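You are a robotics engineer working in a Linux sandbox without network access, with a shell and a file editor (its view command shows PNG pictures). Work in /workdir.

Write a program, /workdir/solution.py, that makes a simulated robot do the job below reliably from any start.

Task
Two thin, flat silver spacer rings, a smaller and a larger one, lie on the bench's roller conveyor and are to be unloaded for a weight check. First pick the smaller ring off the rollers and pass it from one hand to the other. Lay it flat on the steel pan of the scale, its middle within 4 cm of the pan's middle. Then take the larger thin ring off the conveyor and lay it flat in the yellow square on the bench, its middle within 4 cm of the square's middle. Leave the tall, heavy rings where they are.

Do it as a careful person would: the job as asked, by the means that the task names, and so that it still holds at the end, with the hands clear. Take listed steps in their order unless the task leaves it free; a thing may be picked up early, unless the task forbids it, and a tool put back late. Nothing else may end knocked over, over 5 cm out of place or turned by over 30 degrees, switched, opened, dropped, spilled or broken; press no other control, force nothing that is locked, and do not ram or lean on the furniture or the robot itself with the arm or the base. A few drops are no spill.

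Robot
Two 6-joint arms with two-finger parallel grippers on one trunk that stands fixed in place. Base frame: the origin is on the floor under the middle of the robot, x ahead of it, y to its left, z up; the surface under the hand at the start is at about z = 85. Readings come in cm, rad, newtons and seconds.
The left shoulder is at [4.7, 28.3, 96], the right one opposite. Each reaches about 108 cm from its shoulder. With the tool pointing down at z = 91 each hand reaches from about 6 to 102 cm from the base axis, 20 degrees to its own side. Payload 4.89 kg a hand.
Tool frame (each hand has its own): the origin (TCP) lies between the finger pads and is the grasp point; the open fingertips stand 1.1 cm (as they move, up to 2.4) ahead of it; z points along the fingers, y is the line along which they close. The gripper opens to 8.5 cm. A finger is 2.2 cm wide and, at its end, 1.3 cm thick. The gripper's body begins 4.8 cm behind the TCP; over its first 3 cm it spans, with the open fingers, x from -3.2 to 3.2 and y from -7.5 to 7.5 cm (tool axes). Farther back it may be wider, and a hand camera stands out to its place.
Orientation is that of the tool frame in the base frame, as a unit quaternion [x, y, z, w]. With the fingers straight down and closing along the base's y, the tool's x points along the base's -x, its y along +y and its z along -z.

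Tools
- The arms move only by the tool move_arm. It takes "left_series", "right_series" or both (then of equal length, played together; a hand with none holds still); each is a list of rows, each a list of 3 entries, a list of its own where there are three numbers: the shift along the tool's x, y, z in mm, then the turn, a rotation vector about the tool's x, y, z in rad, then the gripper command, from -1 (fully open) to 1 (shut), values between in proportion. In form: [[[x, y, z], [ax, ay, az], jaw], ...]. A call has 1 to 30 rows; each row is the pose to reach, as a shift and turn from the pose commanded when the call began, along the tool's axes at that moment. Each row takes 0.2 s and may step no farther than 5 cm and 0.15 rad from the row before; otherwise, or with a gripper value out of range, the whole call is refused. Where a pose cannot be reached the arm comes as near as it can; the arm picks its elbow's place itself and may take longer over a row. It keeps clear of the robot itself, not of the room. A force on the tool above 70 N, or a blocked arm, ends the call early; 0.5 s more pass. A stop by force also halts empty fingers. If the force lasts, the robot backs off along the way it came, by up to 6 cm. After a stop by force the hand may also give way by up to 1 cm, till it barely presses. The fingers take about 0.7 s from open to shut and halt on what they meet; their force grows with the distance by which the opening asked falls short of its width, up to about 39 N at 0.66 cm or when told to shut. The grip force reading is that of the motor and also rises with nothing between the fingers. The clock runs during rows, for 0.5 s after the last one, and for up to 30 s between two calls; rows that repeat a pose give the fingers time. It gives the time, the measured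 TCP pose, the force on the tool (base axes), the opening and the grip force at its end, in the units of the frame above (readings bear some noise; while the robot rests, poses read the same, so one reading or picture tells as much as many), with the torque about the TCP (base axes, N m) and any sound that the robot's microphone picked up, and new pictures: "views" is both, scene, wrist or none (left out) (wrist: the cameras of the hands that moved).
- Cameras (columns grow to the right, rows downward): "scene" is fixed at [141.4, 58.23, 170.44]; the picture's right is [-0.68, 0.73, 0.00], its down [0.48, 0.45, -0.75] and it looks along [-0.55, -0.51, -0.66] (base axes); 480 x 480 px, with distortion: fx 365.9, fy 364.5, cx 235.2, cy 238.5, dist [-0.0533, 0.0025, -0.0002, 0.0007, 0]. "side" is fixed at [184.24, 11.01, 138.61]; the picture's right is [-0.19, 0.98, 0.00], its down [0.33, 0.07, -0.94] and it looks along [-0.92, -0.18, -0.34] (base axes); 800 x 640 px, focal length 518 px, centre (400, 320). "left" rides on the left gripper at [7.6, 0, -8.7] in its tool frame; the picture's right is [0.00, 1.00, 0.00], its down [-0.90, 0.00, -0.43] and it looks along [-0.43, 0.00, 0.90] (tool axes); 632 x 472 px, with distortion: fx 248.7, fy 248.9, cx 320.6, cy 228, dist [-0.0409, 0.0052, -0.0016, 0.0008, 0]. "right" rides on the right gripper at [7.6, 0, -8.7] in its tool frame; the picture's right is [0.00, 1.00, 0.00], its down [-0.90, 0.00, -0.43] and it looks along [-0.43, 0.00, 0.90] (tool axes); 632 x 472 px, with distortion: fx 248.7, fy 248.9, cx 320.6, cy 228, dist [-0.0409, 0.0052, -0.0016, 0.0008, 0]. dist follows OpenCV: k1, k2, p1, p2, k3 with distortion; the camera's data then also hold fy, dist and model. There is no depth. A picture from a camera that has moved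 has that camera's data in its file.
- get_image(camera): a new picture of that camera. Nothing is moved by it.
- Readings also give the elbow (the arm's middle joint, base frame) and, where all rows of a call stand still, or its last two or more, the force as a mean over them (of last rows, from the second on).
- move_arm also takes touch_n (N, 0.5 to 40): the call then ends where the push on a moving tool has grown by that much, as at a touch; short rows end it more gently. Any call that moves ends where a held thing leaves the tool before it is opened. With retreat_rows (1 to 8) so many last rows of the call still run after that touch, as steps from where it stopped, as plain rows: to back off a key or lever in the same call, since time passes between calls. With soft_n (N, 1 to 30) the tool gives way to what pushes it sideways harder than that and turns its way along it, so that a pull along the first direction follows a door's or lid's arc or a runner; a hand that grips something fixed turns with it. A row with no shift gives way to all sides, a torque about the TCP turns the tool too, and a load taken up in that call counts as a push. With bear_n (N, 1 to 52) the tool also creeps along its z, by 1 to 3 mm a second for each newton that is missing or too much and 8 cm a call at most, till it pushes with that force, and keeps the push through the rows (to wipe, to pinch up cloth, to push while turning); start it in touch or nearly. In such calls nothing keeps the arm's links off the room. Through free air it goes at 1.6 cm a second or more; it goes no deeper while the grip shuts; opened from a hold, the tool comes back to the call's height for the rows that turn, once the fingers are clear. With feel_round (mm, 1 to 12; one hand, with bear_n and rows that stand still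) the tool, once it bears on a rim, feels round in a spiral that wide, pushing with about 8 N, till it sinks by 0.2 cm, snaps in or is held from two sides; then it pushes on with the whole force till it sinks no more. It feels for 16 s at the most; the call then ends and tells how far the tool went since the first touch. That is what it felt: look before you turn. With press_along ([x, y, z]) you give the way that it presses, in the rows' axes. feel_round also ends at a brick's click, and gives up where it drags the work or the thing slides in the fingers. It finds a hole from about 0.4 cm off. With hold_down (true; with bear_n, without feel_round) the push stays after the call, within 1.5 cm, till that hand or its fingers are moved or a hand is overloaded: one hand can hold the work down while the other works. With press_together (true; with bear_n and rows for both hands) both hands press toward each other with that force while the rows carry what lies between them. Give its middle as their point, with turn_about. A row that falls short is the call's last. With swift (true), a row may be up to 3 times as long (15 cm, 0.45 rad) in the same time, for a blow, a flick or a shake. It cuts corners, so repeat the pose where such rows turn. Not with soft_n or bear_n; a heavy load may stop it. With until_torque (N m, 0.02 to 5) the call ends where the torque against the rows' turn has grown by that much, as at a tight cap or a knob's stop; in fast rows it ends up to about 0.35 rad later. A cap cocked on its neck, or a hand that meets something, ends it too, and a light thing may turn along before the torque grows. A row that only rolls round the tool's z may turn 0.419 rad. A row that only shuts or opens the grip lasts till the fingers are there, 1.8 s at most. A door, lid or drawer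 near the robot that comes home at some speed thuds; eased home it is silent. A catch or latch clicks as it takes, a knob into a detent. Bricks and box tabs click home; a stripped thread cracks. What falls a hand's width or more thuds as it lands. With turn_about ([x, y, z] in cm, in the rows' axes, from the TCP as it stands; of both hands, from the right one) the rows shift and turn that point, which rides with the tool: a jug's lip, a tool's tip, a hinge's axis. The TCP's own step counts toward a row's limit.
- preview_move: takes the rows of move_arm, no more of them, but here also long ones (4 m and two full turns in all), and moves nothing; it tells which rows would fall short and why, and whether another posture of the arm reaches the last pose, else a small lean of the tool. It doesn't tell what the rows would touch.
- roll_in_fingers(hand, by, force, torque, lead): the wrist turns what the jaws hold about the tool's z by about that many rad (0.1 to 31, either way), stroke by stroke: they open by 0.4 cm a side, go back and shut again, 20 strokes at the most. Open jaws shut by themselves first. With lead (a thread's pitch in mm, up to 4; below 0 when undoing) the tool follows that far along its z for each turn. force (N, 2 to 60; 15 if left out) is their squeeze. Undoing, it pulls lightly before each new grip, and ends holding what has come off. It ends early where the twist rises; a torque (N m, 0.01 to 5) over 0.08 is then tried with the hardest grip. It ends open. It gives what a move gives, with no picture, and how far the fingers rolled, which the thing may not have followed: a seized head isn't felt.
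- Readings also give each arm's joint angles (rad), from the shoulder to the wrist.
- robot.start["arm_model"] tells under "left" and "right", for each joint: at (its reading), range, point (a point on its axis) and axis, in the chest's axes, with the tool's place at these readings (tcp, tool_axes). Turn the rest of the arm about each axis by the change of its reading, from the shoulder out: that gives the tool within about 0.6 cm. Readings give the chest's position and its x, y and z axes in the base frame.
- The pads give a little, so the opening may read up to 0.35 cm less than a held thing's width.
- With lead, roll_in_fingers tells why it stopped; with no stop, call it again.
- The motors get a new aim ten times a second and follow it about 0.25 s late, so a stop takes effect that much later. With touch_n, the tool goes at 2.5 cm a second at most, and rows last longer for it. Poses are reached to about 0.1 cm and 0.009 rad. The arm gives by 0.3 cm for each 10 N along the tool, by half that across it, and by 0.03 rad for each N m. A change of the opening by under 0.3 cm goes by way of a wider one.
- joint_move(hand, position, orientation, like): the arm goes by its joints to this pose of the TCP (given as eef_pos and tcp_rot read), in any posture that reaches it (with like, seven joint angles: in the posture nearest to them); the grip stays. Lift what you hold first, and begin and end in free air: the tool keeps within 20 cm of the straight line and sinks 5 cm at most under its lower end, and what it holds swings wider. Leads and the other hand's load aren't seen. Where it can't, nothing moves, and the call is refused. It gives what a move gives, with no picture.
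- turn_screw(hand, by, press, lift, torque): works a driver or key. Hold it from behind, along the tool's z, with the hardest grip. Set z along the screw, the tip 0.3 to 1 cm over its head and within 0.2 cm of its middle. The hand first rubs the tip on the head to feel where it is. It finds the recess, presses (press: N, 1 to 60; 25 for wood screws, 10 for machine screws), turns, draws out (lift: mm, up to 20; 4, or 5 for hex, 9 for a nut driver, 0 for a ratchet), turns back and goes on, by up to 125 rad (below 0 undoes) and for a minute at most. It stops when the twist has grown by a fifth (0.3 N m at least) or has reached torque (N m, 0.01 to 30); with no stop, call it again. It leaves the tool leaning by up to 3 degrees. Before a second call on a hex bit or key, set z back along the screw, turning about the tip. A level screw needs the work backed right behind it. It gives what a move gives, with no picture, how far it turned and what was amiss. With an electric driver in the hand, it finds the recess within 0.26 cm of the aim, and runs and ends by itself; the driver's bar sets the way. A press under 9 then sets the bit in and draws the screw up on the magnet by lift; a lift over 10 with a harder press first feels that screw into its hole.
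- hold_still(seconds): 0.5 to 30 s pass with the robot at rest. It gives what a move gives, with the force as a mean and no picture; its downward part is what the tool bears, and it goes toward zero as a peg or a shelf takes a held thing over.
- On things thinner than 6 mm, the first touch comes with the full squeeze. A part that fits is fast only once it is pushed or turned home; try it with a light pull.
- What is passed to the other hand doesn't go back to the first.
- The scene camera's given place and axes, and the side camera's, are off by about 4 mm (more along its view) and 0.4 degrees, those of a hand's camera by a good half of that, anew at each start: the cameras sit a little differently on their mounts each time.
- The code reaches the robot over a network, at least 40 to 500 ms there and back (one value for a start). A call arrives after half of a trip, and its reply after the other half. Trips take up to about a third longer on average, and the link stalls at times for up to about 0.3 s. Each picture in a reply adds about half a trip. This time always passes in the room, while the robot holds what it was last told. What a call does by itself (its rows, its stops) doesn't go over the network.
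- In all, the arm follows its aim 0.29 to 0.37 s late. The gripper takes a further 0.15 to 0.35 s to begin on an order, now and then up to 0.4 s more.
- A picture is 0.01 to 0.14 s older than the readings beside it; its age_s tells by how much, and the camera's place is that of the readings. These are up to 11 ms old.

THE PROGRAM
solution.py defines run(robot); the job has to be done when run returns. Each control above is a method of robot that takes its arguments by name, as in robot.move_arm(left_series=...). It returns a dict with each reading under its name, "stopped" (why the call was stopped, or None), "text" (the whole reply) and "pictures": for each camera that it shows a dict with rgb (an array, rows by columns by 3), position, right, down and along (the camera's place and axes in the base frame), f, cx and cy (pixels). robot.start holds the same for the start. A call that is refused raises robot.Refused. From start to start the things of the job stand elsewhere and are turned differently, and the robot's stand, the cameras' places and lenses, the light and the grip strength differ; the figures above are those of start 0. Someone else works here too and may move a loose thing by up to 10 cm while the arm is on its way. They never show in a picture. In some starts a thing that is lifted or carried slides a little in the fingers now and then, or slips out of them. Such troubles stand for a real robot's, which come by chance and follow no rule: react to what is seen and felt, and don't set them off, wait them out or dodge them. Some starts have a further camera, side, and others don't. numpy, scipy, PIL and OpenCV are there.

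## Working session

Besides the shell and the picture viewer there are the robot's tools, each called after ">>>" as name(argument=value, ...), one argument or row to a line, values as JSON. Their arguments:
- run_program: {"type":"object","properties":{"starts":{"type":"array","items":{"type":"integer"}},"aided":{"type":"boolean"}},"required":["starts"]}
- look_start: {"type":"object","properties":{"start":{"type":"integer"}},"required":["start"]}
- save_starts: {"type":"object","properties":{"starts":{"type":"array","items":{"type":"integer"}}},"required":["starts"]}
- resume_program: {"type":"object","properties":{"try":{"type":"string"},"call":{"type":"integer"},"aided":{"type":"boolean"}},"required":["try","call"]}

Start 0 reads:
clock: 0.0
left_eef_pos: [50.49, 24.38, 115.72]
left_tcp_rot: [0.0, 1.0, 0.0, 0.0]
left_wrist_force: [0.6, -0.5, 0.4]
left_moment: [0.02, -0.02, 0.01]
left_finger_gap: 8.52
left_finger_force: 0.0
left_joint angles: [0.093, -0.077, 0.0, 1.607, 1.531, 1.571, 0.093]
left_elbow: [2.67, 41.65, 138.3]
right_eef_pos: [53.45, -16.96, 118.32]
right_tcp_rot: [0.0, 1.0, 0.0, 0.0]
right_wrist_force: [0.1, -0.6, 0.0]
right_moment: [-0.03, -0.03, -0.04]
right_finger_gap: 8.49
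right_finger_force: 0.1
right_joint angles: [0.234, 0.07, 0.0, 1.396, 1.466, 1.571, 0.234]
right_elbow: [8.9, -40.48, 138.5]
chest position: [-0.02, -0.01, 96.0]
chest axes: [[1.0, -0.0002, 0.0], [0.0002, 1.0, 0.0], [0.0, 0.0, 1.0]]
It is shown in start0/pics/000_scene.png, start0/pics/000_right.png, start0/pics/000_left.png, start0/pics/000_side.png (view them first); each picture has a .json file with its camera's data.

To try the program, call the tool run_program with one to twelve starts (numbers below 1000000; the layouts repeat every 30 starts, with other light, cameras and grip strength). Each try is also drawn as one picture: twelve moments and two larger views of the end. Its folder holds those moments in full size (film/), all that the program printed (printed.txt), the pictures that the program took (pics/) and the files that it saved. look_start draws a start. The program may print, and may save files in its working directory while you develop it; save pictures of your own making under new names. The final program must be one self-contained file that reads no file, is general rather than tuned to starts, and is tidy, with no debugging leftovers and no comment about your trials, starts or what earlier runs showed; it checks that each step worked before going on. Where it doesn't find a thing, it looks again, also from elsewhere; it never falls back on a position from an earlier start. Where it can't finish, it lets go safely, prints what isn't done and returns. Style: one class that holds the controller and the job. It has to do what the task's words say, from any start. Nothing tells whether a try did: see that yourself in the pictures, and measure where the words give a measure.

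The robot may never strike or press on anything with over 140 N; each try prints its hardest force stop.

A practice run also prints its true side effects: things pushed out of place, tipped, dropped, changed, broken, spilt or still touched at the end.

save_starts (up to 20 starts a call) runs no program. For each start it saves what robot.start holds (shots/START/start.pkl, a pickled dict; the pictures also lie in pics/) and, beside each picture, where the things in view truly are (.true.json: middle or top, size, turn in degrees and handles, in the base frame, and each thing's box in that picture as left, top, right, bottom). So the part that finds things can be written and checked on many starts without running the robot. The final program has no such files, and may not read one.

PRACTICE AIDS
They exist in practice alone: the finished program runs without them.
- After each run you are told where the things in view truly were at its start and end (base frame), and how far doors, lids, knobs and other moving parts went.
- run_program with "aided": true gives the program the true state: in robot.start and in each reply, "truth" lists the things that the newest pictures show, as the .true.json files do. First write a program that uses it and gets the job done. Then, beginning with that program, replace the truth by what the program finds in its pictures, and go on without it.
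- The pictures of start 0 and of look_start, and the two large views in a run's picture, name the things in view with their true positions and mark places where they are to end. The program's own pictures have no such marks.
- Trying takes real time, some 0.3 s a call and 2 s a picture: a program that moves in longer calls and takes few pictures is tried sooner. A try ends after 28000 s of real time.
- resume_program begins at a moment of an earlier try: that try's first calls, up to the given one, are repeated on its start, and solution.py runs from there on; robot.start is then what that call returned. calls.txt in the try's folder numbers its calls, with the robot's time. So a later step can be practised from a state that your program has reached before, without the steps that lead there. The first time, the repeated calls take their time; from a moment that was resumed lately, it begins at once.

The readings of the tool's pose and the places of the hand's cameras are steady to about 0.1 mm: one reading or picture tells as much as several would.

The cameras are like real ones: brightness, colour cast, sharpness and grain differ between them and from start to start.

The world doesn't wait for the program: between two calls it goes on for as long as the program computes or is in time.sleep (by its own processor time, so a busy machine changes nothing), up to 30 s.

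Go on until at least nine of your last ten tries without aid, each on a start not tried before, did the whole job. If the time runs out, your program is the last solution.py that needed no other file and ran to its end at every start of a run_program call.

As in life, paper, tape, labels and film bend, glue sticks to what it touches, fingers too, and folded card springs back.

```bash
cd /workdir; ls -laR . | head -50; cat start0/pics/*.json; nproc; free -g; python3 -V; pip list 2>/dev/null
```

```text
.:
total 16
drwxr-xr-x  4 agent agent 4096 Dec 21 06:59 .
drwxr-xr-x 22 root  root  4096 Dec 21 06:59 ..
drwxr-xr-x  2 agent agent 4096 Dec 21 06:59 pics
drwxr-xr-x  3 agent agent 4096 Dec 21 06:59 start0

./pics:
total 8
drwxr-xr-x 2 agent agent 4096 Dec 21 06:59 .
drwxr-xr-x 4 agent agent 4096 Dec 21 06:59 ..

./start0:
total 12
drwxr-xr-x 3 agent agent 4096 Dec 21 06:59 .
drwxr-xr-x 4 agent agent 4096 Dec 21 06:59 ..
drwxr-xr-x 2 agent agent 4096 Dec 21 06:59 pics

./start0/pics:
total 1672
drwxr-xr-x 2 agent agent   4096 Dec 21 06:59 .
drwxr-xr-x 3 agent agent   4096 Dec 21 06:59 ..
-rw-r--r-- 1 agent agent    272 Jan  1  1970 000_left.json
-rw-r--r-- 1 agent agent 344209 Jan  1  1970 000_left.png
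-rw-r--r-- 1 agent agent    270 Jan  1  1970 000_right.json
-rw-r--r-- 1 agent agent 342035 Jan  1  1970 000_right.png
-rw-r--r-- 1 agent agent    272 Jan  1  1970 000_scene.json
-rw-r--r-- 1 agent agent 365307 Jan  1  1970 000_scene.png
-rw-r--r-- 1 agent agent    196 Jan  1  1970 000_side.json
-rw-r--r-- 1 agent agent 626205 Jan  1  1970 000_side.png
{"position": [42.99, 24.41, 124.39], "right": [0.0002, 1.0, -0.0001], "down": [0.903, -0.0001, 0.4295], "along": [0.4295, -0.0002, -0.903], "f": 248.7, "cx": 320.6, "cy": 228.0, "fy": 248.9, "dist": [-0.0409, 0.0052, -0.0016, 0.0008, 0], "model": "radial", "age_s": 0.049}{"position": [45.85, -16.91, 126.93], "right": [0.0004, 1.0, 0.0001], "down": [0.9029, -0.0004, 0.43], "along": [0.43, -0.0001, -0.9029], "f": 248.7, "cx": 320.6, "cy": 228.0, "fy": 248.9, "dist": [-0.0409, 0.0052, -0.0016, 0.0008, 0], "model": "radial", "age_s": 0.028}{"position": [141.4, 58.23, 170.44], "right": [-0.6835, 0.73, 0.0], "down": [0.485, 0.4541, -0.7474], "along": [-0.5456, -0.5108, -0.6644], "f": 365.9, "cx": 235.2, "cy": 238.5, "fy": 364.5, "dist": [-0.0533, 0.0025, -0.0002, 0.0007, 0], "model": "radial", "age_s": 0.047}{"position": [184.24, 11.01, 138.61], "right": [-0.1937, 0.9811, 0.0], "down": [0.3349, 0.0661, -0.9399], "along": [-0.9221, -0.1821, -0.3414], "f": 517.9, "cx": 400.0, "cy": 320.0, "age_s": 0.06}2
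               total        used        free      shared  buff/cache   available
Mem:               3           0           3           0           0           3
Swap:              0           0           0
Python 3.13.15
```

View /workdir/start0/pics/000_scene.png

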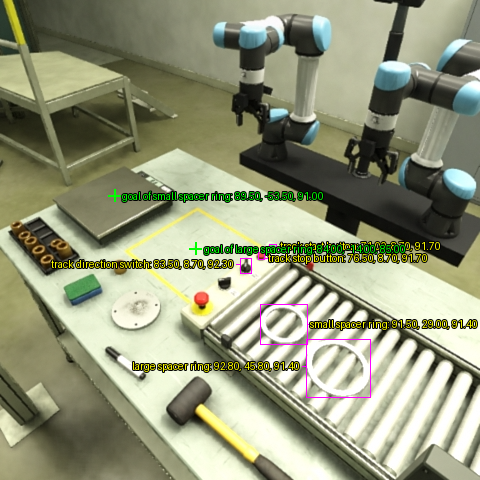

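View /workdir/start0/pics/000_right.png

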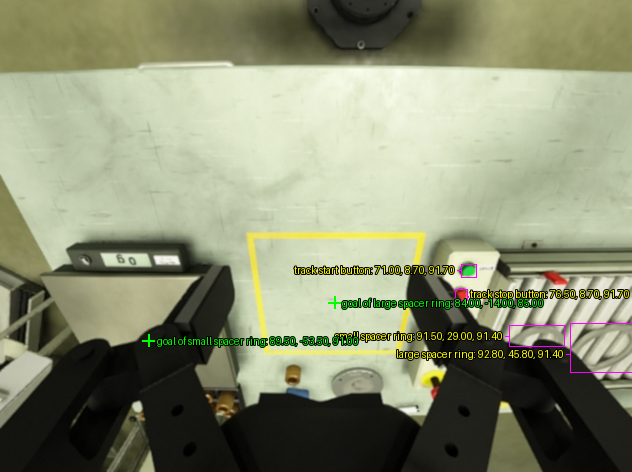

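View /workdir/start0/pics/000_left.png

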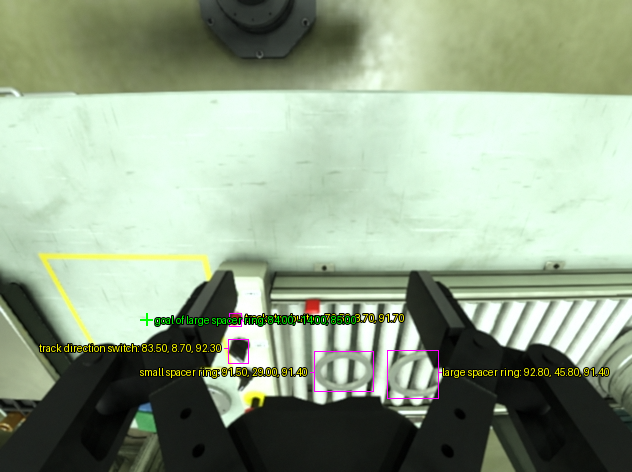

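View /workdir/start0/pics/000_side.png

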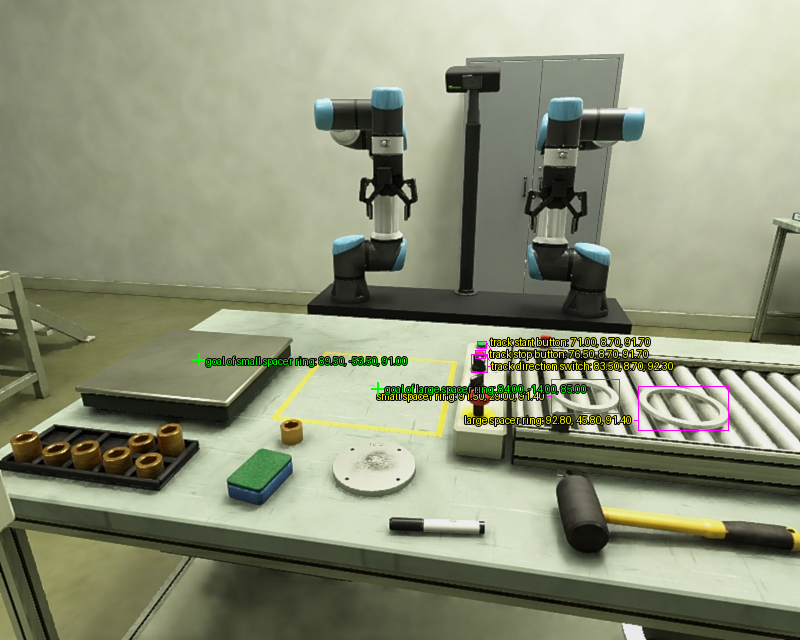

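>>> save_starts(
  starts=[0,1,2,3,4,5,6,7,8,9,10,11,12,13,14,15,16,17,18,19],
)

```text
shots/0: start.pkl, pics/000_scene.true.json, pics/000_right.true.json, pics/000_left.true.json, pics/000_side.true.json
shots/1: start.pkl, pics/000_scene.true.json, pics/000_right.true.json, pics/000_left.true.json, pics/000_side.true.json
shots/2: start.pkl, pics/000_scene.true.json, pics/000_right.true.json, pics/000_left.true.json, pics/000_side.true.json
shots/3: start.pkl, pics/000_scene.true.json, pics/000_right.true.json, pics/000_left.true.json, pics/000_side.true.json
shots/4: start.pkl, pics/000_scene.true.json, pics/000_right.true.json, pics/000_left.true.json, pics/000_side.true.json
shots/5: start.pkl, pics/000_scene.true.json, pics/000_right.true.json, pics/000_left.true.json, pics/000_side.true.json
shots/6: start.pkl, pics/000_scene.true.json, pics/000_right.true.json, pics/000_left.true.json, pics/000_side.true.json
shots/7: start.pkl, pics/000_scene.true.json, pics/000_right.true.json, pics/000_left.true.json, pics/000_side.true.json
shots/8: start.pkl, pics/000_scene.true.json, pics/000_right.true.json, pics/000_left.true.json, pics/000_side.true.json
shots/9: start.pkl, pics/000_scene.true.json, pics/000_right.true.json, pics/000_left.true.json, pics/000_side.true.json
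shots/10: start.pkl, pics/000_scene.true.json, pics/000_right.true.json, pics/000_left.true.json, pics/000_side.true.json
shots/11: start.pkl, pics/000_scene.true.json, pics/000_right.true.json, pics/000_left.true.json, pics/000_side.true.json
shots/12: start.pkl, pics/000_scene.true.json, pics/000_right.true.json, pics/000_left.true.json, pics/000_side.true.json
shots/13: start.pkl, pics/000_scene.true.json, pics/000_right.true.json, pics/000_left.true.json, pics/000_side.true.json
shots/14: start.pkl, pics/000_scene.true.json, pics/000_right.true.json, pics/000_left.true.json, pics/000_side.true.json
shots/15: start.pkl, pics/000_scene.true.json, pics/000_right.true.json, pics/000_left.true.json, pics/000_side.true.json
shots/16: start.pkl, pics/000_scene.true.json, pics/000_right.true.json, pics/000_left.true.json, pics/000_side.true.json
shots/17: start.pkl, pics/000_scene.true.json, pics/000_right.true.json, pics/000_left.true.json, pics/000_side.true.json
shots/18: start.pkl, pics/000_scene.true.json, pics/000_right.true.json, pics/000_left.true.json, pics/000_side.true.json
shots/19: start.pkl, pics/000_scene.true.json, pics/000_right.true.json, pics/000_left.true.json, pics/000_side.true.json
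```

```bash
cd /workdir; mkdir -p v; cat > mont.py <<'E'
import cv2,numpy as np,sys
def mont(ims,cols,out,scale=1):
    ims=[cv2.resize(i,None,fx=scale,fy=scale,interpolation=cv2.INTER_AREA if scale<1 else cv2.INTER_CUBIC) if scale!=1 else i for i in ims]
    h=max(i.shape[0] for i in ims);w=max(i.shape[1] for i in ims)
    rows=(len(ims)+cols-1)//cols
    M=np.zeros((rows*h,cols*w,3),np.uint8)
    for k,i in enumerate(ims):
        M[k//cols*h:k//cols*h+i.shape[0],k%cols*w:k%cols*w+i.shape[1]]=i
    cv2.imwrite(out,M)
def lab(i,t):
    i=i.copy();cv2.putText(i,str(t),(5,20),0,0.6,(0,0,255),2);return i
E
python3 -c "
from mont import *
for a in (0,1):
  mont([lab(cv2.imread(f'shots/{s}/pics/000_scene.png'),s) for s in range(a*10,a*10+10)],4,f'v/scene{a}.png')
"
```

```text
(no output)
```

View /workdir/v/scene0.png

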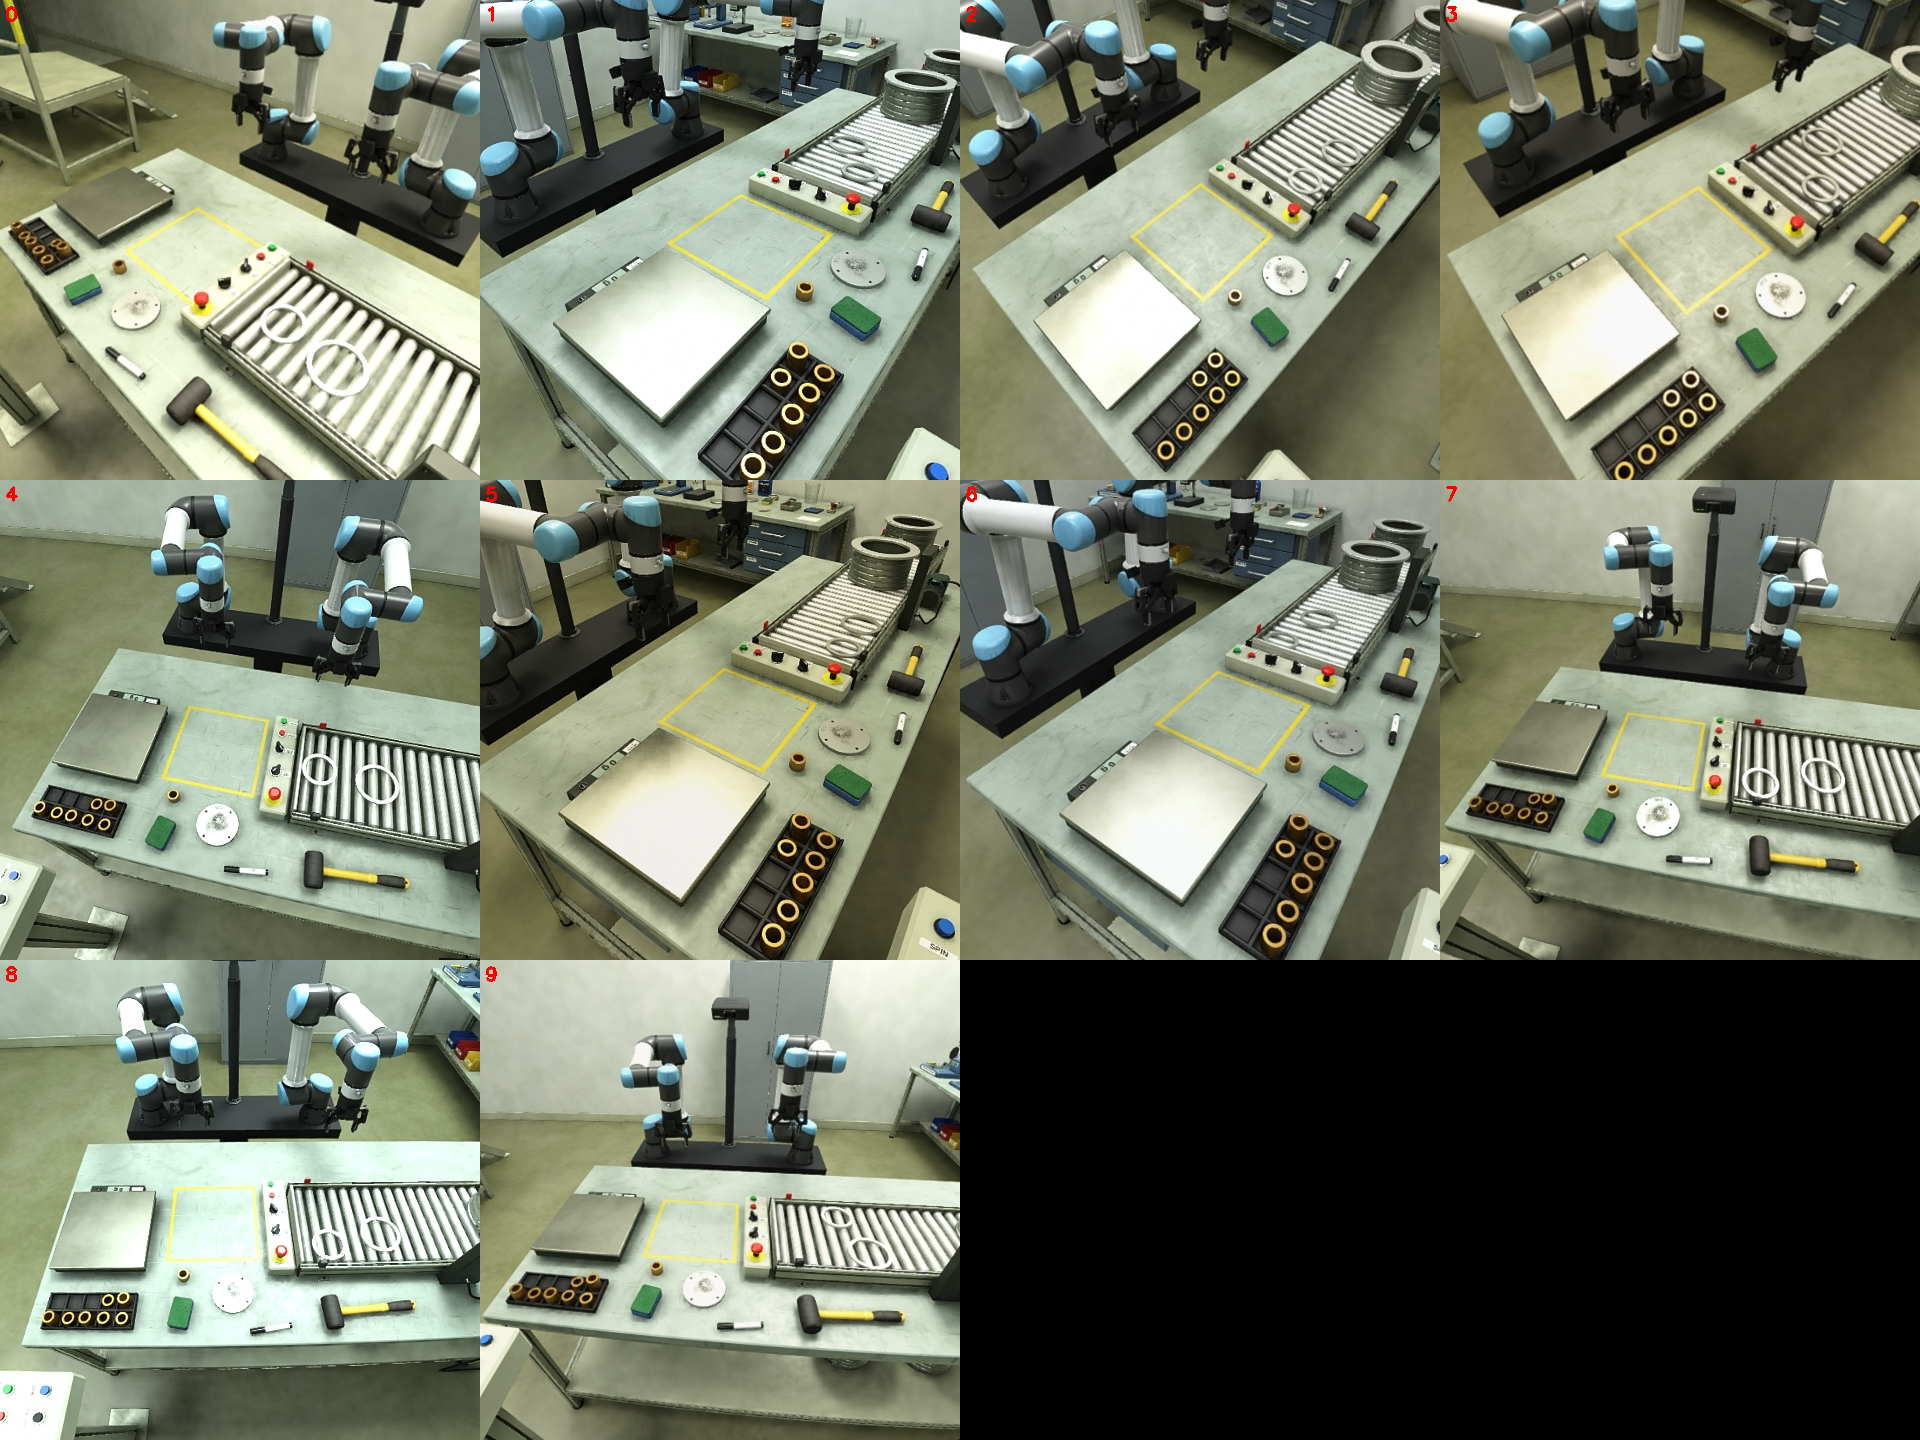

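View /workdir/v/scene1.png

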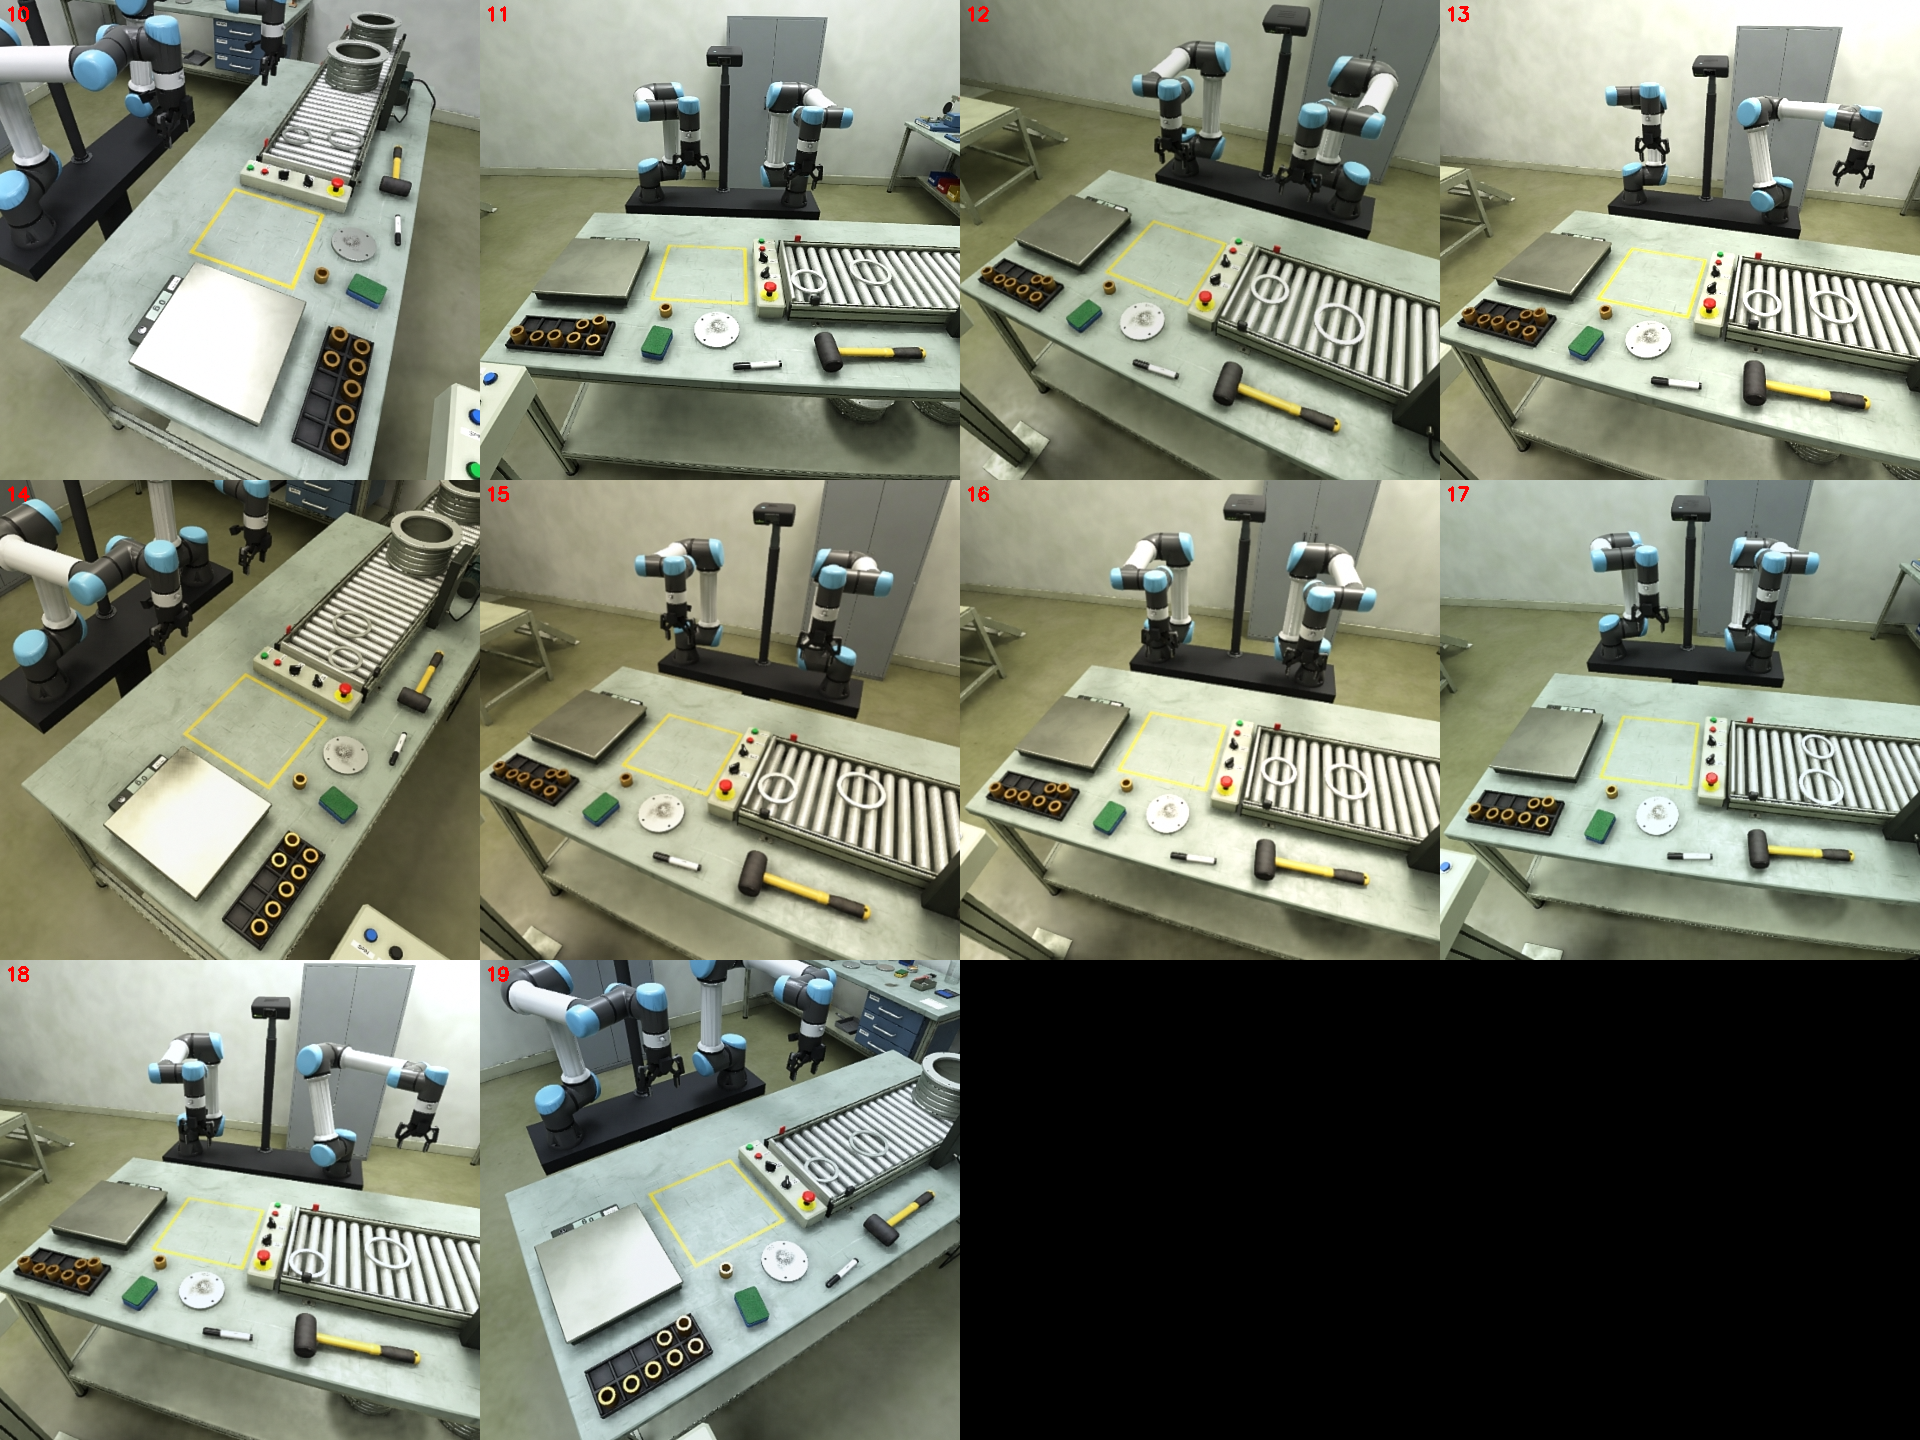

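>>> save_starts(
  starts=[20,21,22,23,24,25,26,27,28,29],
)

```text
shots/20: start.pkl, pics/000_scene.true.json, pics/000_right.true.json, pics/000_left.true.json, pics/000_side.true.json
shots/21: start.pkl, pics/000_scene.true.json, pics/000_right.true.json, pics/000_left.true.json, pics/000_side.true.json
shots/22: start.pkl, pics/000_scene.true.json, pics/000_right.true.json, pics/000_left.true.json, pics/000_side.true.json
shots/23: start.pkl, pics/000_scene.true.json, pics/000_right.true.json, pics/000_left.true.json, pics/000_side.true.json
shots/24: start.pkl, pics/000_scene.true.json, pics/000_right.true.json, pics/000_left.true.json, pics/000_side.true.json
shots/25: start.pkl, pics/000_scene.true.json, pics/000_right.true.json, pics/000_left.true.json, pics/000_side.true.json
shots/26: start.pkl, pics/000_scene.true.json, pics/000_right.true.json, pics/000_left.true.json, pics/000_side.true.json
shots/27: start.pkl, pics/000_scene.true.json, pics/000_right.true.json, pics/000_left.true.json, pics/000_side.true.json
shots/28: start.pkl, pics/000_scene.true.json, pics/000_right.true.json, pics/000_left.true.json, pics/000_side.true.json
shots/29: start.pkl, pics/000_scene.true.json, pics/000_right.true.json, pics/000_left.true.json, pics/000_side.true.json
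```

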